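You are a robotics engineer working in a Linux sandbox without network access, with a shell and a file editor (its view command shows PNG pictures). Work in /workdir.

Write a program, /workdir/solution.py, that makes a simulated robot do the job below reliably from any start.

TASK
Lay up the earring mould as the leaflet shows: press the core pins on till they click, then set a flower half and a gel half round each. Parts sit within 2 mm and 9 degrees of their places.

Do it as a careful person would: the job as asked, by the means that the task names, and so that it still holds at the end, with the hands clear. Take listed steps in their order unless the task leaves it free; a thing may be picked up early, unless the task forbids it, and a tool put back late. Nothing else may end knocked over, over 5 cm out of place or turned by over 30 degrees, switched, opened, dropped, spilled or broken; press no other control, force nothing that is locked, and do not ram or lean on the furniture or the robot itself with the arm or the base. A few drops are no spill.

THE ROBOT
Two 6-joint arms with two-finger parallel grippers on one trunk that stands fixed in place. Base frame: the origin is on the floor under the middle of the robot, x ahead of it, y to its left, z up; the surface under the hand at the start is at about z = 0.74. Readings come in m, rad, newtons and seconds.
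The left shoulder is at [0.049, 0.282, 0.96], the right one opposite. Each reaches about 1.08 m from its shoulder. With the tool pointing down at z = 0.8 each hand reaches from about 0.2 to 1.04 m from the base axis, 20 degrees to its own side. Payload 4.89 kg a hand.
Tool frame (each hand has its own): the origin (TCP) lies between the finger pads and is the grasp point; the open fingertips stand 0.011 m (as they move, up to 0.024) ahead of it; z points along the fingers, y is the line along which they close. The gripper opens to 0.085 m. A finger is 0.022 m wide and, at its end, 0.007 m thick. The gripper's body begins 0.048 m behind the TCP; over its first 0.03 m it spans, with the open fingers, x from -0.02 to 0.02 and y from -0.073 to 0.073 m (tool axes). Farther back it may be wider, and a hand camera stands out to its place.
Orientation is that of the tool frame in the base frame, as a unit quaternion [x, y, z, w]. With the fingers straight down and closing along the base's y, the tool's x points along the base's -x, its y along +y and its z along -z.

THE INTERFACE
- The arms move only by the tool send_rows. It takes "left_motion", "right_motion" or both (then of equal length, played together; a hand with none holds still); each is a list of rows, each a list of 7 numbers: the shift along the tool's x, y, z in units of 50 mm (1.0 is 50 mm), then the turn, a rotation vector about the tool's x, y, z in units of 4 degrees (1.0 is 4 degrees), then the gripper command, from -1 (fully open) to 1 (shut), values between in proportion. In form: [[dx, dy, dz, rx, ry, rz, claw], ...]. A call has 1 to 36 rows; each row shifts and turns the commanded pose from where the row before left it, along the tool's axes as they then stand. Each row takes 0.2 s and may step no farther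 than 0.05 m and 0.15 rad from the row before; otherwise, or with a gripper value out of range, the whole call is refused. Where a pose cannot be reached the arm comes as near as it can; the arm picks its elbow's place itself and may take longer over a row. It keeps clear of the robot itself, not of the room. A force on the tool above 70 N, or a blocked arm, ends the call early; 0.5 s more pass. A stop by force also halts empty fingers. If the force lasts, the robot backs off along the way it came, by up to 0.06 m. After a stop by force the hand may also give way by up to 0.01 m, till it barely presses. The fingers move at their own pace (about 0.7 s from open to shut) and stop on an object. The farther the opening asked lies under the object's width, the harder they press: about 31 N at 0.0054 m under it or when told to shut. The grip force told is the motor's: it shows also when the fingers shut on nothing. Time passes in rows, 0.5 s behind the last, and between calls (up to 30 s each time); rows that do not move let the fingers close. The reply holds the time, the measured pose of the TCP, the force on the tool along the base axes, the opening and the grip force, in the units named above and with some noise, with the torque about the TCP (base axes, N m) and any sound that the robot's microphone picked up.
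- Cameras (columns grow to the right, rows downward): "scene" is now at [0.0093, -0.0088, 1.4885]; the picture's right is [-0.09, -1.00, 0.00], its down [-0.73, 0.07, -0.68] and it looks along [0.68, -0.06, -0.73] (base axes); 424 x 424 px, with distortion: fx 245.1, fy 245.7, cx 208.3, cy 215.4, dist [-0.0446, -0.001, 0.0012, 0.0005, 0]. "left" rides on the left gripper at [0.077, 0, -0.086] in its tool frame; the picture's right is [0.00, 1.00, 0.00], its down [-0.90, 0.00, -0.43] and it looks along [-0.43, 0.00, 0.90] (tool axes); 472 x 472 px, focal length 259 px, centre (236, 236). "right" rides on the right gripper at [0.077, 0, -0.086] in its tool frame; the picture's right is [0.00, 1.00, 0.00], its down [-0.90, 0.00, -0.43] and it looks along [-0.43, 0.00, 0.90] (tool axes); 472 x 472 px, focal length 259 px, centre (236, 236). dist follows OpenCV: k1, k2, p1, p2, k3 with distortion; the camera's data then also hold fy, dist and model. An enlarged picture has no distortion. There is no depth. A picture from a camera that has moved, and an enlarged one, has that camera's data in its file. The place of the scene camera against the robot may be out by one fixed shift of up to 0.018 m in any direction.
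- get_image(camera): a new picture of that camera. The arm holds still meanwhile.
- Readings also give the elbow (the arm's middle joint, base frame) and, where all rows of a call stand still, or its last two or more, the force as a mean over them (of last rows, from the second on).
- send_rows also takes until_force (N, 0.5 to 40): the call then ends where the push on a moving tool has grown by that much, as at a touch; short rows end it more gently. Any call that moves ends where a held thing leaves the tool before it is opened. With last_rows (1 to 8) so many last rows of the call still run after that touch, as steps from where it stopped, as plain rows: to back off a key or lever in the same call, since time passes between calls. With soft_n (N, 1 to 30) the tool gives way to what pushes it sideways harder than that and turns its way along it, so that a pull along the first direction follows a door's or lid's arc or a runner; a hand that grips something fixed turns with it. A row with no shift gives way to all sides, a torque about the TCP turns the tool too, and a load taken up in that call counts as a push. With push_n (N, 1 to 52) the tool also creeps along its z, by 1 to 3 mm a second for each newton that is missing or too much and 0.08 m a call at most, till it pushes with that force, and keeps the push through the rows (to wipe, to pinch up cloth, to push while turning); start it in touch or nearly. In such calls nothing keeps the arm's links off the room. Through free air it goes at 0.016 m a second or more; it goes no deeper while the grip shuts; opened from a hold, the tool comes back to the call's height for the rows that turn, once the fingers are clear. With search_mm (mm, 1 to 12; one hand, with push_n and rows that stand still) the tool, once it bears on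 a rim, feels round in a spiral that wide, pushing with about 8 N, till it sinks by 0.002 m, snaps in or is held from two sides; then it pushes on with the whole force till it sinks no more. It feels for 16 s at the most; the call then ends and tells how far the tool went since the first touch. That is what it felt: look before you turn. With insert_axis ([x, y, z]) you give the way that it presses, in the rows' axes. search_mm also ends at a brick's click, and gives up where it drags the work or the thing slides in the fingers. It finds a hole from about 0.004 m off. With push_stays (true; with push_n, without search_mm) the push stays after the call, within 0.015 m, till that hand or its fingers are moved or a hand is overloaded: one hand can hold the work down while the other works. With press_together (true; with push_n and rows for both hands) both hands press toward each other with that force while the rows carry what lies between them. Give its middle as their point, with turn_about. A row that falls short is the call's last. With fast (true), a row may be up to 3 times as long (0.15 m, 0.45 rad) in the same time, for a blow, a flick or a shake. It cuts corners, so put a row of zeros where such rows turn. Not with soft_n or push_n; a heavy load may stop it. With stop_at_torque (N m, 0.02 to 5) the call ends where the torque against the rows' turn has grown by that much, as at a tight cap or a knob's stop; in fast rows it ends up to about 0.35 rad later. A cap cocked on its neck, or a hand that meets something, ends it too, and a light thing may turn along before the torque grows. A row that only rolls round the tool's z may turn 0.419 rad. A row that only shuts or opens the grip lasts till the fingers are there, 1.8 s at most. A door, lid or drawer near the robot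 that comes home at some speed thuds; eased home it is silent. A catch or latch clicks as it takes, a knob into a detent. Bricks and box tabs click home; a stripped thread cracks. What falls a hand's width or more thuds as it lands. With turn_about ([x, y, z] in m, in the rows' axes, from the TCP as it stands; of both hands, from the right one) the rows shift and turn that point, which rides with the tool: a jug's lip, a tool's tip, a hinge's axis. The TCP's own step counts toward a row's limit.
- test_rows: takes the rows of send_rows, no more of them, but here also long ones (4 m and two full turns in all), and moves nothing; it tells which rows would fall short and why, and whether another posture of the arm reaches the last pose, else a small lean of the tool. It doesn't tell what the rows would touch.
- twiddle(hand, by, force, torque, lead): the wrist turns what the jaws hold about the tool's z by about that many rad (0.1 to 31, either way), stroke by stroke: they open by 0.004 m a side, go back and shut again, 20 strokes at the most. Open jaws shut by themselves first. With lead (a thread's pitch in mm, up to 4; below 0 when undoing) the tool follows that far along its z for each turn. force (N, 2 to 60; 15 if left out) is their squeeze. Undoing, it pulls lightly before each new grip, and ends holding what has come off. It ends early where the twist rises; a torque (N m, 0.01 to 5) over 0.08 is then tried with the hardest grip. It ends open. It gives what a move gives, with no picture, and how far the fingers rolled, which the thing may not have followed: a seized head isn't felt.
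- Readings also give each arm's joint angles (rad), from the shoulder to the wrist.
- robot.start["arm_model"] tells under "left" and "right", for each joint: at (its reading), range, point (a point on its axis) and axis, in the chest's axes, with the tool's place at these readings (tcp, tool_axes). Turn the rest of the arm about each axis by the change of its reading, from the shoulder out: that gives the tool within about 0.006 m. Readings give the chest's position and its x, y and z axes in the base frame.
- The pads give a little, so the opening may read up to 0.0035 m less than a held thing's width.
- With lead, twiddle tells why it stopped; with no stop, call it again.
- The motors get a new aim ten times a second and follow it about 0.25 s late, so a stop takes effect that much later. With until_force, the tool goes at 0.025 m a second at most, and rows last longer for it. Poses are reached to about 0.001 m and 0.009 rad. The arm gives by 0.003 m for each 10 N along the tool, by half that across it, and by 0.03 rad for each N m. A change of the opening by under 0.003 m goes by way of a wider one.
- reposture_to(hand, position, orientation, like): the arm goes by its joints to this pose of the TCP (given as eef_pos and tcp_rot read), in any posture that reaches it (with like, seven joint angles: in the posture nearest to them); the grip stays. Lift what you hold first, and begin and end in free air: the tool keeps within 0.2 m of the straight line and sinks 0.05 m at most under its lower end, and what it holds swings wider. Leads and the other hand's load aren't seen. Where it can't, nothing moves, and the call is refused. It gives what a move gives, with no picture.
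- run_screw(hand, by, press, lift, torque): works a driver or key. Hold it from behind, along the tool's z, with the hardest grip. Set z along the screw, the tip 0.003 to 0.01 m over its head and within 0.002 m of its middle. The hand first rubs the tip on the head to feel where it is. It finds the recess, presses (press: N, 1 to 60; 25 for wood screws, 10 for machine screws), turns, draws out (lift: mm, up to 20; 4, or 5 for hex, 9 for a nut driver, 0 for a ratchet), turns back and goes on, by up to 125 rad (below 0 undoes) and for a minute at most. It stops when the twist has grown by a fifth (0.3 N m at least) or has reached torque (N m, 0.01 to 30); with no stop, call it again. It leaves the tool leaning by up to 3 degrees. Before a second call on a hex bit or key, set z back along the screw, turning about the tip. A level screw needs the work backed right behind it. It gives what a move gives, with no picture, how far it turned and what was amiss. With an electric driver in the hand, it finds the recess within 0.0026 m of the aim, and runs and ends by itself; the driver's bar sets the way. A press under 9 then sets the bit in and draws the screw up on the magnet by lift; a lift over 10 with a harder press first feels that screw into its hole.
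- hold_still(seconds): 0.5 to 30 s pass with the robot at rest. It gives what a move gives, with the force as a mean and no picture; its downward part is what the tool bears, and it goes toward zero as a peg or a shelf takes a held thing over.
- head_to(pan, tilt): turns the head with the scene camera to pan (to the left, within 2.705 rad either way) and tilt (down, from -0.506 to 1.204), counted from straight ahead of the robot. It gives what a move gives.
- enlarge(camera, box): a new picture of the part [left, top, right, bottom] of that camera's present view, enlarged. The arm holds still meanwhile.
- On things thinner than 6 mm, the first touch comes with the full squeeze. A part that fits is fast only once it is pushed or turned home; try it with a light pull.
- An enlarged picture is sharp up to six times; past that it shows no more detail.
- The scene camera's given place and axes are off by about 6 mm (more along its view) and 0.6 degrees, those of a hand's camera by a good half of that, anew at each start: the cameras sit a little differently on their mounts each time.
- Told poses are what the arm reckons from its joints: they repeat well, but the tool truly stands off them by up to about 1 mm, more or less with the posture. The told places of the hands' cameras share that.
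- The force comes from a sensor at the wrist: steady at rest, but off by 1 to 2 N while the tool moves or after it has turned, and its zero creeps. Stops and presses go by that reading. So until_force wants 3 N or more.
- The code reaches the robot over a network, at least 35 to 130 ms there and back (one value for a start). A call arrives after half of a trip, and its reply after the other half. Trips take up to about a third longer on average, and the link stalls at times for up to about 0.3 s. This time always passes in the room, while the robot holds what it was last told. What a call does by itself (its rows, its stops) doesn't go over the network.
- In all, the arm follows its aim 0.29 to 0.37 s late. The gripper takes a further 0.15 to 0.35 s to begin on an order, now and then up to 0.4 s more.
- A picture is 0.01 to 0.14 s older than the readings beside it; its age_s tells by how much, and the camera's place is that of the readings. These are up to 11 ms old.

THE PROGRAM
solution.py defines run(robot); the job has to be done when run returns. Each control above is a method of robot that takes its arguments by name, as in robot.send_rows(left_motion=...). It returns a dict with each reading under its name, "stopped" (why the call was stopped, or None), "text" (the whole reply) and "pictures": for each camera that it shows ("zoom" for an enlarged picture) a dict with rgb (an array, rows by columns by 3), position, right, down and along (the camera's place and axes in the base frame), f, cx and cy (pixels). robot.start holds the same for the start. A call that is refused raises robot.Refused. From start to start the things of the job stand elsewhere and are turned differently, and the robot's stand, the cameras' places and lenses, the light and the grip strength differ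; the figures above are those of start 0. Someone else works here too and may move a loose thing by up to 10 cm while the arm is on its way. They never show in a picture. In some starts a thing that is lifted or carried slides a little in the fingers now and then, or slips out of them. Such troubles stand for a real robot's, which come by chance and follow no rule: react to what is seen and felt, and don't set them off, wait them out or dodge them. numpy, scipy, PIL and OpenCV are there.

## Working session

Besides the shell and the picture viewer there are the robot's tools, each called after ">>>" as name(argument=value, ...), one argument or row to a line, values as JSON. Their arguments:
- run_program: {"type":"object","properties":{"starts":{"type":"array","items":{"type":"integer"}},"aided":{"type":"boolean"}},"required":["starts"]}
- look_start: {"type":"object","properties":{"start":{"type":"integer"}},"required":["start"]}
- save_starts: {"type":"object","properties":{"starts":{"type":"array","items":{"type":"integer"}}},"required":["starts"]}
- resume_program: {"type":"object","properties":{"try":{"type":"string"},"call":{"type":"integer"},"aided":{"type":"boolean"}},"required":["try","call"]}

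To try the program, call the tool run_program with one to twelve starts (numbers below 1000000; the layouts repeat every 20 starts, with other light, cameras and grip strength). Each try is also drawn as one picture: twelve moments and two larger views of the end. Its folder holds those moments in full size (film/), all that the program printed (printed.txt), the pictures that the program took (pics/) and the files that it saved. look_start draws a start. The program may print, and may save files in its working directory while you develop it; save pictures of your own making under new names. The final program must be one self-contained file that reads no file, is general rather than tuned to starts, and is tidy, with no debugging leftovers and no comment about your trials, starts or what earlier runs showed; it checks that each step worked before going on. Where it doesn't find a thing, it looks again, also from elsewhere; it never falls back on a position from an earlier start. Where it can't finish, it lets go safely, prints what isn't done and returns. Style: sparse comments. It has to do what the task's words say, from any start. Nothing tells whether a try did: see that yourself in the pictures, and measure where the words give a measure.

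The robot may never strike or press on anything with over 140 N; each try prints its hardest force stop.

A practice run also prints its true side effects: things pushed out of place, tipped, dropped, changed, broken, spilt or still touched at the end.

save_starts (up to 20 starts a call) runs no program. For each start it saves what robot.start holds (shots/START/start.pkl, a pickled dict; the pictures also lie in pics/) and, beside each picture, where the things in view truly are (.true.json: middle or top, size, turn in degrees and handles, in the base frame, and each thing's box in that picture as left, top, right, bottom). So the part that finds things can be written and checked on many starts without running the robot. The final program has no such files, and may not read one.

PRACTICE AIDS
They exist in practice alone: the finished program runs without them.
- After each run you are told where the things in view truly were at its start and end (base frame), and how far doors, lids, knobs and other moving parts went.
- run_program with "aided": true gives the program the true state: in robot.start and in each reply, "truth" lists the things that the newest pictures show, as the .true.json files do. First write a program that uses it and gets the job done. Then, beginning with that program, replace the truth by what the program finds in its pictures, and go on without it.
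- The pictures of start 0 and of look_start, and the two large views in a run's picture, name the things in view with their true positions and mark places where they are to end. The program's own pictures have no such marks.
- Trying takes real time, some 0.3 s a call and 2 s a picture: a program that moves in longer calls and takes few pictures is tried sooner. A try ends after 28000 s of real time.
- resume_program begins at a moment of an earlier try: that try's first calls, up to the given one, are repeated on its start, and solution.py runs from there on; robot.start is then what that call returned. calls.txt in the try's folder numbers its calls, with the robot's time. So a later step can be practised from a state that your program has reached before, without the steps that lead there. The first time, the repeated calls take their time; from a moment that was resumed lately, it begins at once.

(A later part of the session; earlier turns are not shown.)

```bash
cd /workdir; wc src/*; cat src/1_vision.py
```

```text
  523  3257 24458 src/1_vision.py
  146   788  6883 src/2_arm.py
  605  3535 29321 src/3_job.py
   86   624  5506 src/9_dev.py
 1360  8204 66168 total
"""Lay up the earring mould: six core pins, then the flower halves, then the gel halves."""
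import re
from contextlib import suppress
from dataclasses import dataclass, replace
from functools import cached_property, partial
from itertools import permutations, product

import cv2
import numpy as np
from scipy.optimize import least_squares
from scipy.spatial.transform import Rotation as Rot

MM = 0.001
UP = np.array([0.0, 0.0, 1.0])
TABLE_Z = 0.74
LENS_AT = np.array([0.077, 0.0, -0.086])
LENS_AXES = np.array([[0.0, -0.902, -0.431], [1.0, 0.0, 0.0], [0.0, -0.431, 0.902]])

# Mould frame: origin in the middle of its top face, x along its length, away from the robot.
CELLS = np.array([[row, side, 0] for row in (-1, 0, 1) for side in (1, -1)])
CAVITIES, STUDS, DOTS = ((CELLS * [52, y, 0] + z * UP) * MM for y, z in ((26, -0.2), (28.5, 0), (54, 0.3)))
FLOOR, PEDESTAL, BOARD, TABLE = -3.5 * MM, -3 * MM, -11 * MM, -23 * MM

# Part frames: origin where the pin's axis meets the underside, z up, a half's x towards its arc.
PIN_RADIUS, PIN_LENGTH, SOCKET_RADIUS = 5.6 * MM, 23 * MM, 3.5 * MM
HALF_RADIUS, NOTCH_RADIUS, THICKNESS = 17.7 * MM, 5.9 * MM, 5.5 * MM
GELS = ("green", "pink", "beige")
HUES = {"green": 112.0, "pink": -12.0, "beige": 60.0, "pin": -150.0}
# A flower half shows crimson blossoms from above and pale ones from below: x, y in mm, and turn.
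CRIMSON = ((4.8, -10.95, 20), (10.0, -2.5, -13), (15.6, 2.15, 0), (6.4, 12.0, -24))
PALE = ((4.1, 9.2, 6), (10.1, 1.8, 43), (6.0, -7.4, 8), (13.6, 8.2, 45), (15.7, -3.7, 45))


def turn(axis, degrees):
    return Rot.from_euler(axis, degrees, degrees=True).as_matrix()


def wrap(degrees, period=360.0):
    return (degrees + period / 2) % period - period / 2


def bearing(vector):
    return float(np.degrees(np.arctan2(vector[1], vector[0])))


def angle_between(a, b):
    return float(np.degrees(np.arctan2(np.linalg.norm(np.cross(a, b)), a @ b)))


def apart(a, b):
    return float(np.hypot(*(a - b)[:2]))


@dataclass(eq=False)
class Thing:
    """A posed thing; match is how well it fits a picture, sunk how much of its foot is hidden."""
    kind: str
    pos: np.ndarray
    rot: np.ndarray
    match: float = 0.0
    sunk: float = 0.0

    def to_base(self, points):
        return self.pos + np.asarray(points) @ self.rot.T

    def to_own(self, points):
        return (points - self.pos) @ self.rot

    def carry(self, thing):
        """A thing given in this one's frame, in the base frame."""
        return replace(thing, pos=self.to_base(thing.pos), rot=self.rot @ thing.rot)

    def relate(self, thing):
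        """A thing given in the base frame, in this one's."""
        return replace(thing, pos=self.to_own(thing.pos), rot=self.rot.T @ thing.rot)

    @property
    def heading(self):
        return bearing(self.rot[:, 0])

    @property
    def middle(self):
        own = {"mould": (0, 0, 0), "pin": (0, 0, 11.5), "flower": (10, 0, 2.75)}
        return self.to_base(np.array(own.get(self.kind, (7.5, 0, 2.75))) * MM)

    @property
    def skin(self):
        return self.to_base(SKINS[self.kind])

    @property
    def tilt(self):
        return angle_between(self.rot[:, 2], UP)


# ---------------------------------------------------------------- edge models

def circle(centre, radius, angles):
    """Points and tangents of a level circle; angles is a count or a list of degrees."""
    a = np.radians(np.arange(angles) * 360 / angles if np.isscalar(angles) else angles)
    out = np.stack([np.cos(a), np.sin(a), 0 * a], 1)
    return np.hstack([np.asarray(centre) + radius * out, out[:, [1, 0, 2]] * [-1, 1, 0]])


def line(start, end, count):
    start, end = np.asarray(start, float), np.asarray(end, float)
    along = (end - start) / np.linalg.norm(end - start)
    return np.hstack([np.linspace(start, end, count), np.tile(along, (count, 1))])


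def facing(edges, eye, rise=0.0):
    """Which points of an anticlockwise outline lie on a wall that faces the eye."""
    normal = edges[:, [4, 3, 5]] * [1, -1, 0] + rise * UP
    return ((eye - edges[:, :3]) * normal).sum(1) > 0


def pin_edges(eye, sunk):
    foot = circle(sunk * UP, PIN_RADIUS, 36)
    shoulder = circle((0, 0, 20.5 * MM), PIN_RADIUS, 36)
    top = circle((0, 0, PIN_LENGTH), 4.2 * MM, 30)
    parts = [foot[facing(foot, eye) | (eye[2] < 0)],
             shoulder[facing(shoulder, eye) != facing(shoulder, eye, 0.6)],
             top[facing(top, eye, 0.6) | (eye[2] > PIN_LENGTH)]]
    if eye[2] < -0.3 * np.linalg.norm(eye):
        parts.append(circle((0, 0, 0), SOCKET_RADIUS, 16))
    across = np.hypot(*eye[:2])
    if across > PIN_RADIUS:
        count = int(2 + 14 * across / np.linalg.norm(eye))
        graze = np.degrees(np.arccos(PIN_RADIUS / across))
        for at in circle((0, 0, 0), PIN_RADIUS, bearing(eye) + np.array([graze, -graze]))[:, :3]:
            parts.append(line(at + (sunk + MM) * UP, at + 19.5 * MM * UP, count))
            if across > 1.2 * abs(eye[2]):
                parts.append(line(at * 0.93 + 21.1 * MM * UP, at * 0.78 + 22.5 * MM * UP, 3))
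    return np.vstack(parts)


def half_outline(kind):
    offset = 2.5 * MM if kind == "flower" else -2.5 * MM
    end = np.degrees(np.arccos((MM - offset) / HALF_RADIUS))
    return np.vstack([circle((offset, 0, 0), HALF_RADIUS, np.linspace(-end, end, 36)),
                      circle((0, 0, 0), NOTCH_RADIUS, np.linspace(-78, 78, 12)) * [1, 1, 1, -1, -1, 1],
                      line((0.1 * MM, 16.5 * MM, 0), (0.1 * MM, 7 * MM, 0), 8),
                      line((0.1 * MM, -7 * MM, 0), (0.1 * MM, -16.5 * MM, 0), 8)])


def half_edges(kind, eye, sunk):
    bevel = 0.3 * MM if kind == "flower" else 0.5 * MM
    near, far = THICKNESS - bevel, max(sunk, bevel)
    if eye[2] < THICKNESS / 2:
        near, far = far, near
    outline, lift = OUTLINES[kind], np.r_[UP, 0, 0, 0]
    wall = facing(outline, eye)
    parts = [outline[~wall] + near * lift, outline[wall] + far * lift]
    if kind == "flower" and abs(eye[2]) > 0.25 * np.linalg.norm(eye):
        petals = TOP_PETALS + near * lift if near > far else UNDER_PETALS + MM * lift
        parts += [outline[wall][::2] + near * lift, petals]
    return np.vstack(parts)


def petal_edges(blossoms, spread):
    return np.vstack([circle(circle((x * MM, y * MM, 0), 1.9 * MM, [a])[0, :3], 1.5 * MM, np.add(a, spread))
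                      for x, y, first in blossoms for a in range(first, first + 360, 90)])


OUTLINES = {kind: half_outline(kind) for kind in ("flower", *GELS)}
TOP_PETALS, UNDER_PETALS = petal_edges(CRIMSON, (-60, 0, 60)), petal_edges(PALE, (-35, 35))
FACE = np.array([circle((-1.2 * MM, 0, THICKNESS / 2), r * MM, np.linspace(-70, 70, 15))[:, :3]
                 for r in (9.5, 11.7, 14)])
SPINE = line(4 * MM * UP, 19 * MM * UP, 9)[:, :3]
SKINS = {kind: np.vstack([outline[:, :3] + z * MM * UP for z in (0.2, 1.9, 3.6, 5.3)])
         for kind, outline in OUTLINES.items()}
SKINS["pin"] = np.vstack([circle(z * MM * UP, PIN_RADIUS if z < 21 else 4.2 * MM, 24)[:, :3]
                          for z in np.linspace(0, 23, 10)])
MOULD_EDGES = np.vstack([circle(dot, 4 * MM, 24) for dot in DOTS]
                        + [circle(cavity, 18 * MM, 24) for cavity in CAVITIES])
MOULD_RIM = np.vstack([line(side * MM * np.array(start), side * MM * np.array(end), 25) for side in (1, -1)
                       for start, end in (((84, -55, -1), (84, 55, -1)), ((75, 64, -1), (-75, 64, -1)))])


def visible_edges(thing, eye):
    """Points and tangents, in the base frame, of the edges that show from the eye."""
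    eye = thing.to_own(eye)
    if thing.kind == "mould":
        edges = np.vstack([MOULD_EDGES, MOULD_RIM[~facing(MOULD_RIM, eye)]])
    elif thing.kind == "pin":
        edges = pin_edges(eye, thing.sunk)
    else:
        edges = half_edges(thing.kind, eye, thing.sunk)
    return thing.to_base(edges[:, :3]), edges[:, 3:] @ thing.rot.T


# ---------------------------------------------------------------- pictures

def blur(image, sigma):
    return cv2.GaussianBlur(image, (0, 0), sigma)


def sample(image, pixels):
    pixels = pixels.astype(np.float32)
    return cv2.remap(image, pixels[..., 0], pixels[..., 1], cv2.INTER_LINEAR)


def hue_gap(tone, kind):
    return np.abs(wrap(np.degrees(np.arctan2(tone[..., 2], tone[..., 1])) - HUES[kind]))


class View:
    """A picture with its camera. mount corrects the told pose, in the camera's own axes."""

    def __init__(self, picture, mount, cast):
        self.picture, self.cast, self.f = picture, cast, picture["f"]
        told = np.array([picture["right"], picture["down"], picture["along"]]).T
        told = Rot.from_matrix(told).as_matrix()
        self.eye = picture["position"] + told @ mount[:3]
        self.axes = told @ Rot.from_rotvec(mount[3:6]).as_matrix()
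        self.centre = np.array([picture["cx"], picture["cy"]]) - 0.5

    def project(self, points):
        own = (points - self.eye) @ self.axes
        return self.centre + self.f * own[..., :2] / np.maximum(own[..., 2:], MM)

    def pixel_size(self, point):
        return max((point - self.eye) @ self.axes[:, 2], MM) / self.f

    def shows(self, pixels):
        return ((pixels > 1) & (pixels < np.array(self.tone.shape[1::-1]) - 2)).all(-1)

    @cached_property
    def tone(self):
        """Per pixel: log brightness, log red/green and log green/blue."""
        r, g, b = cv2.split(np.log(blur(np.float32(self.picture["rgb"]), 0.8) + 12))
        return np.dstack([(r + g + b) / 3, r - g, g - b]) - np.float32(self.cast)

    @cached_property
    def contrast(self):
        """Edge strength per pixel as a vector at twice the angle of the edge's normal."""
        gx, gy = (cv2.Sobel(self.tone * np.float32([1, 2, 2]), -1, d, 1 - d) / 8 for d in (1, 0))
        doubled = np.dstack([(gx * gx - gy * gy).sum(2), 2 * (gx * gy).sum(2)])
        return doubled / np.sqrt(np.linalg.norm(doubled, axis=2, keepdims=True) + 1e-9)

    @cached_property
    def edges(self):
        """The same vectors, with all edges that stand out of the grain at about unit length."""
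        strength = np.linalg.norm(self.contrast, axis=2, keepdims=True)
        grain = 0.006 + 2.5 * np.median(strength)
        return self.contrast * strength / (strength ** 2 + grain ** 2)

    def plan(self, centre, reach, cell=MM):
        """The picture laid flat on the level plane through centre: tones, places, where it shows."""
        steps = np.arange(-reach, reach, cell)
        x, y = np.meshgrid(steps, steps, indexing="ij")
        places = centre + np.dstack([x, y, 0 * x])
        pixels = self.project(places)
        smooth = blur(self.tone, max(0.1, 0.4 * cell / self.pixel_size(centre)))
        return sample(smooth, pixels), places, self.shows(pixels)

    def tone_at(self, points):
        return np.median(sample(self.tone, self.project(points)[None])[0], axis=0)

    def trace(self, thing):
        """A thing's edge points, their pixels, their normals and the normals' doubled angles."""
        points, tangents = visible_edges(thing, self.eye)
        pixels = self.project(points)
        du, dv = (self.project(points + 0.1 * MM * tangents) - pixels).T
        a = np.arctan2(du, -dv)
        return points, pixels, np.c_[np.cos(a), np.sin(a)], np.c_[np.cos(2 * a), np.sin(2 * a)]

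    def probe(self, thing, width, axes):
        """Per edge point: how it moves with the pose, how far off the picture's edge is, how clear."""
        points, pixels, normals, doubled = self.trace(thing)
        width = width / self.pixel_size(thing.middle)
        steps = np.linspace(-2.5, 2.5, 31)
        probes = pixels[:, None] + width * steps[:, None] * normals[:, None]
        pull = np.maximum((sample(self.contrast, probes) * doubled[:, None]).sum(2), 0)
        pull = (pull * np.exp(-steps ** 2 / 4)) ** 3
        offset = (pull @ steps) / (pull.sum(1) + 1e-12)
        clear = np.maximum((sample(self.edges, probes) * doubled[:, None]).sum(2), 0)
        moves = [*axes.T, *(np.cross(axis, points - thing.middle) for axis in axes.T)]
        slope = np.stack([((self.project(points + 1e-5 * move) - pixels) * normals).sum(1)
                          for move in moves], 1) / (1e-5 * width)
        return slope, offset, clear.max(1), clear[:, np.abs(steps) < 0.6].max(1)

    def cover(self, things):
        """Per pixel: 1 where one of these parts is."""
        mask = np.zeros(self.tone.shape[:2], np.float32)
        for thing in things:
            if self.shows(self.project(thing.skin)).any():
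                cv2.fillConvexPoly(mask, cv2.convexHull(np.int32(self.project(thing.skin).round())), 1)
        return cv2.dilate(mask, np.ones((5, 5)))


# ---------------------------------------------------------------- fitting

def attitudes(tilts, spins):
    """Rotations that lean z by each tilt towards all sides, with each spin about it."""
    return [turn("z", side) @ turn("y", tilt) @ turn("z", spin) for tilt in tilts
            for side in np.arange(0, 360, 360 / max(1, round(22 * np.sin(np.radians(tilt)))))
            for spin in spins]


SPINS = range(0, 360, 15)
RESTING = {"pin": attitudes((0, 90), [0]), "flower": attitudes((0, 180), SPINS),
           **dict.fromkeys(GELS, attitudes([0], SPINS))}
TUMBLED = {"pin": attitudes((20, 45, 70, 110, 135, 160, 180), [0]),
           "flower": attitudes((20, 42, 66, 90, 114, 138, 160), SPINS),
           **dict.fromkeys(GELS, attitudes((20, 42, 66, 90), SPINS))}


def best_of(things):
    return max(things, key=lambda thing: thing.match)


def refine(views, guess, shift_sd, turn_sd, axes=np.eye(3), reach=1.5 * MM):
    """Pull the model's edges onto the pictures'; the sds say how far it may go along the axes."""
    sd = np.r_[np.ones(3) * shift_sd, np.radians(np.ones(3) * turn_sd)]
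    thing, pivot, x = guess, guess.middle, np.zeros(6)
    finest = max(0.22 * MM, *(0.9 * view.pixel_size(pivot) for view in views))
    for width in np.r_[np.geomspace(max(reach, 1.5 * finest), finest, 11), [finest] * 4]:
        slope, offset, near, on = map(np.concatenate, zip(*(v.probe(thing, width, axes) for v in views)))
        slope, weight = slope * sd, near * np.exp(-offset ** 2 / 2)
        x += np.linalg.solve(slope.T * weight @ slope + np.eye(6), slope.T @ (weight * offset) - x)
        spin = Rot.from_rotvec(axes @ (x * sd)[3:]).as_matrix()
        thing = replace(guess, pos=pivot + axes @ (x * sd)[:3] + spin @ (guess.pos - pivot),
                        rot=spin @ guess.rot)
    return replace(thing, match=float(np.mean(on * np.exp(-offset ** 2 / 3))))


def grid(xs, ys):
    return np.stack(np.meshgrid(xs, ys, [0.0]), -1).reshape(-1, 3)


def best_guesses(view, guesses, reach, step, count):
    """Slide each guess over the picture and keep those whose edges agree with it best."""
    middle = guesses[0].middle
    step = max(step, view.pixel_size(middle))
    field = blur(view.edges, 0.7 * step / view.pixel_size(middle))
    steps = np.arange(-round(reach / step), round(reach / step) + 1) * step
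    shifts = grid(steps, steps)
    slides = view.project(middle + shifts) - view.project(middle)
    scored = []
    for guess in guesses:
        _, pixels, _, doubled = view.trace(guess)
        score = sample(field, slides[:, None] + pixels).reshape(len(shifts), -1) @ doubled.ravel()
        scored.append(replace(guess, pos=guess.pos + shifts[score.argmax()], match=score.max() / len(pixels)))
    return sorted(scored, key=lambda thing: -thing.match)[:count]


def centred(kind, middle, rot):
    return Thing(kind, middle - Thing(kind, np.zeros(3), rot).middle, rot)


def squared(part):
    """The part turned the shortest way onto a face, or onto its side."""
    axis = np.cross(UP, part.rot[:, 2])
    spin = Rot.from_rotvec(-np.radians(wrap(part.tilt, 90)) * axis / (np.linalg.norm(axis) + 1e-12))
    return centred(part.kind, part.middle, spin.as_matrix() @ part.rot)


def polish(views, guess):
    """The best fit near the guess; a part counts as resting square unless it plainly leans."""
    close = views[0].pixel_size(guess.middle) < 0.4 * MM
    shift_sd = (0.02, 0.02, 0.02 if close else MM)
    free = refine(views, guess, shift_sd, (10, 10, 20) if close else (2, 2, 20))
    square = refine(views, squared(free), shift_sd, (0, 0, 20))
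    part = square if square.match > free.match - 0.04 else replace(free, match=free.match - 0.04)
    if part.kind in GELS and part.tilt > 91:
        return replace(centred(part.kind, part.middle, part.rot @ turn("x", 180)), match=part.match)
    return part


def has_colour(view, thing):
    """Pins and gel halves are plain in their colour, flower halves mottled; edge on, it doesn't show."""
    if thing.kind != "pin" and abs(angle_between(thing.rot[:, 2], view.eye - thing.middle) - 90) < 20:
        return False
    spots = thing.to_base(SPINE[None] if thing.kind == "pin" else FACE)
    tones = sample(view.tone, view.project(spots))
    mottle = np.abs(np.diff(tones[..., 1] - tones[..., 2])).mean()
    if thing.kind == "flower":
        return mottle > (0.05 if thing.to_own(view.eye)[2] > 0 else 0.018)
    right = (hue_gap(tones, thing.kind) < 28) & (np.hypot(tones[..., 1], tones[..., 2]) > 0.07)
    return right.mean() > 0.4 and (thing.kind == "pin" or mottle < 0.05)


def likeness(tone, kind):
    bright, red, yellow = cv2.split(tone)
    vivid = np.hypot(red, yellow)
    if kind in ("flower", "pink"):
        return np.clip((red - yellow - 0.03) / 0.12, 0, 1) * (red > 0.08)
    like = (hue_gap(tone, kind) < 30) & (vivid > (0.1 if kind == "beige" else 0.18))
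    if kind == "beige":
        around = cv2.medianBlur(np.uint8(np.clip(tone * [40, 200, 200], 0, 255)), 51) / [40, 200, 200]
        over = bright - around[..., 0]
        like &= (over > 0.3) | ((around[..., 1:].sum(2) < 0.2) & (over > -0.4))
    return np.float32(like)


def busyness(tone):
    """Where a picture is full of small patches of colour, as the underside of a flower half is."""
    detail = np.linalg.norm((blur(tone, 0.7) - blur(tone, 2)) * np.float32([0.25, 1, 1]), axis=2)
    return np.clip(detail / (0.01 + 2 * np.median(detail)) - 0.5, 0, 1)


def peaks(image, size, least, count):
    found = np.argwhere((image == cv2.dilate(image, np.ones((size, size)))) & (image > least))
    return sorted(map(tuple, found), key=lambda at: -image[at])[:count]


def coincide(a, b):
    return (a.kind == "pin") == (b.kind == "pin") and apart(a.middle, b.middle) < 9 * MM


def distinct(things):
    kept = []
    for thing in sorted(things, key=lambda thing: -thing.match):
        if not any(coincide(thing, other) for other in kept):
            kept.append(thing)
    return kept


def find_parts(view, kind, centre, reach, known, tumbled):
    """The parts of a kind within reach of centre, but for the known ones."""
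    def fits(middle, rots, count):
        guesses = best_guesses(view, [centred(kind, middle, rot) for rot in rots], 9 * MM, 1.3 * MM, count)
        return [part for part in (polish([view], guess) for guess in guesses) if part.match > 0.56
                and has_colour(view, part) and not any(coincide(part, other) for other in known)]

    tone, places, shown = view.plan(centre, reach)
    unknown = shown * (1 - sample(view.cover(known), view.project(places)))
    size, least = 4 if kind == "pin" else 6, 0.05 if kind == "flower" else 0.13
    spots, found = [], []
    for like in [likeness(tone, kind)] + [busyness(tone)] * (tumbled and kind == "flower"):
        like = np.float32(like * unknown)
        spots += peaks(blur(like, size) - blur(like, 3 * size), 13, least, 14)
    for at in spots:
        parts = fits(places[at], RESTING[kind], 4)
        if tumbled and not any(part.match > 0.85 for part in parts):
            parts += fits(places[at], TUMBLED[kind], 10)
        found += [best_of(parts)] if parts else []
    return distinct(found)


def confirm(views, part):
    """A part's pose from two sides, trying the poses that look alike in the first view."""
    ray = (part.middle - views[0].eye) / np.linalg.norm(part.middle - views[0].eye)
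    mirrored = (np.eye(3) - 2 * np.outer(ray, ray)) @ part.rot @ np.diag([1, 1, -1])
    rots = [rot @ turn("x", flip) for rot in (part.rot, mirrored) for flip in (0, 180)]
    return best_of([polish(views, centred(part.kind, part.middle + depth * MM * ray, rot))
                    for rot in rots for depth in range(-9, 10, 3)])


def fit_held(view, part, tool_axes):
    """A part in the fingers: at the height where it was gripped, unless it has plainly slid."""
    still = best_of([refine([view], part, (2 * MM, 0.3 * MM, 0), (0, 0, 4), tool_axes, reach * MM)
                     for reach in (1.5, 3)])
    slid = best_of([refine([view], part, (5 * MM, 0.3 * MM, 5 * MM), (3, 12, 5), tool_axes, reach * MM)
                    for reach in (1.5, 3, 5)])
    return still if still.match > slid.match - 0.1 else slid


def mould_guesses(view):
    """Pale patches of the mould's size that have something darker or browner on all four sides."""
    cell = 5 * MM
    tone, places, shown = view.plan(np.array([0.7, 0, TABLE_Z - TABLE]), 0.6, cell)
    pale = np.float32(np.where(shown, tone[..., 0] - 2 * np.hypot(tone[..., 1], tone[..., 2]), 5))
    x, y = np.mgrid[-28:29, -28:29] * cell
    scores, headings = [], range(-90, 90, 10)
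    for heading in headings:
        u, v, _ = np.moveaxis(np.dstack([x, y, 0 * x]) @ turn("z", heading), 2, 0)
        inside = (abs(u) < 0.08) & (abs(v) < 0.06)
        sides = [(abs(u - s * 0.105) < 0.014) & (abs(v) < 0.06) for s in (1, -1)]
        sides += [(abs(v - s * 0.085) < 0.014) & (abs(u) < 0.08) for s in (1, -1)]
        steps = [cv2.filter2D(pale, -1, inside / inside.sum() - side / side.sum()) for side in sides]
        scores.append(np.min(steps, axis=0) + np.mean(steps, axis=0))
    best, which = np.max(scores, axis=0) * shown, np.argmax(scores, axis=0)
    return [Thing("mould", places[at], turn("z", headings[which[at]])) for at in peaks(best, 21, 0.3, 3)]


def fit_mould(view, guess, slack):
    """The mould's pose near the guess, which may be turned by up to slack degrees."""
    guesses = [replace(guess, pos=guess.pos + dz * MM * UP, rot=turn("z", a) @ guess.rot)
               for a in range(-slack, slack + 1, 2) for dz in range(-24, 25, 6)]
    return best_of([refine([view], thing, 0.02, (0.7, 0.7, 3), reach=3 * MM)
                    for thing in best_guesses(view, guesses, 50 * MM, 2.5 * MM, 4)])


def dot_tones(view, mould):
    """Per dot: its colour against the white round it, and that white."""
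    white = np.array([view.tone_at(mould.to_base(circle(dot, 6.5 * MM, 16)[:, :3])) for dot in DOTS])
    dots = np.array([view.tone_at(mould.to_base(circle(dot, 1.5 * MM, 8)[:, :3])) for dot in DOTS])
    return np.stack([dots - white, white], axis=1)


def find_dot(view, spot):
    """The middle of the coloured dot near spot, or NaN if it does not show whole."""
    cell = 0.2 * MM
    for _ in range(3):
        tone, places, shown = view.plan(spot, 7 * MM, cell)
        radius = np.linalg.norm(places - spot, axis=2) / MM
        white = np.median(tone[(radius > 6) & (radius < 7)], axis=0)
        colour = np.linalg.norm((tone - white)[..., 1:], axis=2) * (radius < 7)
        dot = places[colour >= np.percentile(colour, 88) / 2]
        spot = dot.mean(0)
    whole = abs(np.sqrt(len(dot) / np.pi) * cell - 4 * MM) < 0.3 * MM and dot.std(0).max() < 2.2 * MM
    return spot if whole and shown.all() else np.full(3, np.nan)


def fit_mount(sightings, mount):
    """The hand camera's mount and the level mould that agree best with views and their fits."""
    views, fits = zip(*sightings)
    fitted = np.array([view.project(fit.to_base(DOTS)) for view, fit in sightings])
    found = np.array([[view.project(find_dot(view, dot)) for dot in fit.to_base(DOTS)] for view, fit in sightings])
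    x, y, z = np.mean([fit.pos for fit in fits], axis=0)

    def mould(values):
        return Thing("mould", np.r_[values[6:8], z], turn("z", np.degrees(values[8])))

    def misfit(values):
        pixels = np.array([View(view.picture, values, 0).project(mould(values).to_base(DOTS)) for view in views])
        errors = np.where(np.isnan(found), 0.15 * (pixels - fitted), pixels - found)
        return np.r_[errors.ravel(), 20 * (values[:6] - mount)]

    start = np.r_[mount, x, y, np.radians(fits[0].heading)]
    values = least_squares(misfit, start, loss="soft_l1", f_scale=0.5, x_scale=MM).x
    return values[:6], mould(values)
```

```bash
cd /workdir; kill -- -$(cat /tmp/bash_jobs.1000/fe531b0736e6/pid); cat t15.py; cat src/2_arm.py
```

```text
exec(open('dev.py').read())
# re-run logged find_parts calls for a kind; classify against a known point
kind=sys.argv[1]
for d,p in zip(sys.argv[2::2],sys.argv[3::2]):
    p=np.array(eval(p));L=load(d);hit=[];false=[];t0=time.time();n=0
    first=max(i for i,l in enumerate(L) if l['tag'].startswith('audit'))
    for i,l in list(enumerate(L))[first:first+45]:
        for name,a in l.get('args',[]):
            if name=='find_parts' and a[0]==kind:
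                v=view(l);fs=find_parts(v,a[0],a[1],a[2],[Thing(*k) for k in a[3]],a[4]);n+=1
                fs=[f for f in fs if -28*MM<f.middle[2]-.763<30*MM and f.middle[0]<l['mould'][0][0]+.215]
                tol=.03 if l['cam']=='scene' else .012
                if v.shows(v.project(p)) and np.abs(p-a[1])[:2].max()<a[2]-.01: hit.append(f"{i}{l['cam'][0]}:"+','.join(f'{f.match:.2f}t{f.tilt:.0f}' for f in fs if apart(f.middle,p)<tol))
                false+=[f'{i}:{f}' for f in fs if apart(f.middle,p)>=tol]
    print(d,n,'%.1fs each'%((time.time()-t0)/n),*hit,'\n  FALSE',len(false),false[:6])


# ---------------------------------------------------------------- cameras and arms

class Stuck(Exception):
    """The job cannot go on."""


def down(yaw, pitch=0.0):
    """Tool axes with the fingers down. At yaw 0 the camera is on the robot's side of the hand."""
    return turn("z", yaw) @ turn("y", 180 + pitch)


def fingertip(width):
    """How far the fingertips stand ahead of the TCP at this opening."""
    return np.interp(width / MM, (0, 11, 22, 34, 45, 60, 85), (24.4, 24.3, 23.8, 22.9, 21.7, 19, 11)) * MM


class Camera:
    def __init__(self, robot, name):
        self.robot, self.name, self.lens = robot, name, robot.start["pictures"][name]
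        self.mount, self.cast, self.mould = np.zeros(6), np.zeros(3), None

    def sight(self, point):
        """A point in the camera's own axes."""
        axes = np.array([self.lens[key] for key in ("right", "down", "along")])
        return axes @ (point - self.lens["position"])

    def look(self, point, span):
        """An enlarged view of what lies round the point, about span wide."""
        own, size = self.sight(point), np.array(self.lens["rgb"].shape[1::-1])
        scale = self.lens["f"] / max(own[2], 0.02)
        half = min(scale * span, size.min()) / 2
        middle = np.clip(scale * own[:2] + (self.lens["cx"], self.lens["cy"]), half, size - half)
        box = [int(round(edge)) for edge in (*(middle - half), *(middle + half))]
        return View(self.picture(box), self.mount, self.cast)

    def picture(self, box):
        return self.robot.enlarge(camera=self.name, box=box)["pictures"]["zoom"]


class Head(Camera):
    def face(self, point):
        way = point - self.lens["position"]
        self.robot.head_to(pan=float(np.arctan2(way[1], way[0])),
                           tilt=min(float(np.arctan2(-way[2], np.hypot(*way[:2]))), 1.2))
        self.lens = self.robot.get_image(camera=self.name)["pictures"][self.name]
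        return View(self.lens, self.mount, self.cast)


class Arm(Camera):
    def __init__(self, robot, name):
        super().__init__(robot, name)
        self.root = np.add(robot.start["chest position"], robot.start["arm_model"][name]["point"][0])
        self.read(robot.start)
        self.aim, self.aim_rot, self.gap = self.pos, self.rot, self.width
        self.held, self.at_rest = None, True

    def read(self, reply):
        self.pos = np.array(reply[self.name + "_eef_pos"])
        self.rot = Rot.from_quat(reply[self.name + "_tcp_rot"]).as_matrix()
        self.width = reply[self.name + "_gripper_width"]
        self.clicked = bool(re.search("^heard:.*(snap|click)", reply["text"], re.MULTILINE))
        return reply["stopped"]

    def sight(self, point):
        return ((point - self.pos) @ self.rot - LENS_AT) @ LENS_AXES

    def picture(self, box):
        """The camera is placed by the tool's reading at rest, so that eye and hand share one frame."""
        if not self.at_rest:
            self.read(self.robot.hold_still(seconds=0.5))
            self.at_rest = True
        return dict(super().picture(box), position=self.tool.to_base(LENS_AT))

    def rows(self, goal, goal_rot, step):
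        """Rows that lead straight to a pose; turns never go round the back of the wrist."""
        pos, rot, rows = self.aim, self.aim_rot, []
        start, end = (np.r_[p, Rot.from_matrix(r @ down(0).T).as_rotvec()]
                      for p, r in ((pos, rot), (goal, goal_rot)))
        shift, spin = np.linalg.norm((end - start).reshape(2, 3), axis=1)
        for between in np.linspace(start, end, 2 + int(max(shift / step, spin / 0.145)))[1:]:
            axes = Rot.from_rotvec(between[3:]).as_matrix() @ down(0)
            rows.append([*((between[:3] - pos) @ rot / 0.05),
                         *(Rot.from_matrix(rot.T @ axes).as_rotvec(degrees=True) / 4),
                         np.clip(1 - self.gap / 0.0425, -1, 1)])
            pos, rot = between[:3], axes
        return np.array(rows).tolist()

    def move(self, *poses, gap=None, step=0.04, **options):
        """Go through the poses, each a position and tool axes. Returns why it stopped, if it did."""
        self.gap = self.gap if gap is None else gap
        stopped, self.at_rest = None, False
        for pos, rot in poses:
            rows, way = self.rows(pos, rot, step), pos - self.aim
            while rows and not stopped:
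                stopped = self.read(self.robot.send_rows(**{self.name + "_motion": rows[:36]}, **options))
                rows = rows[36:]
            length = np.linalg.norm(way) + 1e-9
            on_line = not stopped or "on the row's line" in stopped
            if stopped and on_line:
                pos = pos + way * ((self.pos - pos) @ way) / length ** 2
            shift, spin = self.pos - pos, Rot.from_matrix(self.rot @ rot.T).as_rotvec()
            astray = np.linalg.norm(shift) > 3 * MM + 0.015 * length or np.linalg.norm(spin) > 0.03
            stopped = stopped or ("short of its aim" if astray else None)
            # The commanded pose is not told: reckon it, and let the readings draw it along.
            share = 0.2 if on_line and not astray and "push_n" not in options else 1.0
            self.aim = pos + max(share, length / (length + 0.12)) * shift
            self.aim_rot = Rot.from_rotvec(share * spin).as_matrix() @ rot
            if stopped:
                break
        return stopped

    def grip(self, gap):
        self.move((self.aim, self.aim_rot), gap=gap)

    def drawn_in(self, pos):
        """The nearest place at the same height that the hand reaches with its fingers down."""
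        rise = pos[2] + 0.242 - self.root[2]
        reach = np.hypot(np.sqrt(0.805 ** 2 - rise ** 2) + 0.1, 0.14)
        return pos + (self.root - pos) * (1, 1, 0) * max(0, 1 - reach / apart(pos, self.root))

    def travel(self, pos, rot, gap=None, step=0.04):
        """Rise to the higher of the two ends, cross over and come down."""
        top = max(self.aim[2], pos[2])
        route = [(self.drawn_in(np.r_[end[:2], top]), axes)
                 for end, axes in ((self.aim, self.aim_rot), (pos, rot)) if top > end[2] + 3 * MM]
        return self.move(*route, (pos, rot), gap=gap, step=step)

    def lower(self, pos, force):
        """Move on to pos, or till something is touched."""
        return self.move((pos, self.aim_rot), step=2 * MM, until_force=force)

    def park(self):
        home = np.array([0.5, 1.15 * self.root[1], TABLE_Z + 0.32])
        if np.linalg.norm(self.pos - home) > 0.01 and self.travel(home, down(0)):
            raise Stuck(f"the {self.name} arm cannot get out of the way")

    @property
    def tool(self):
        return Thing("tool", self.pos, self.rot)

    def pose_for(self, goal):
        """The tool's pose that brings the held part to the goal."""
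        rot = goal.rot @ self.held.rot.T
        return goal.pos - rot @ self.held.pos, rot
```

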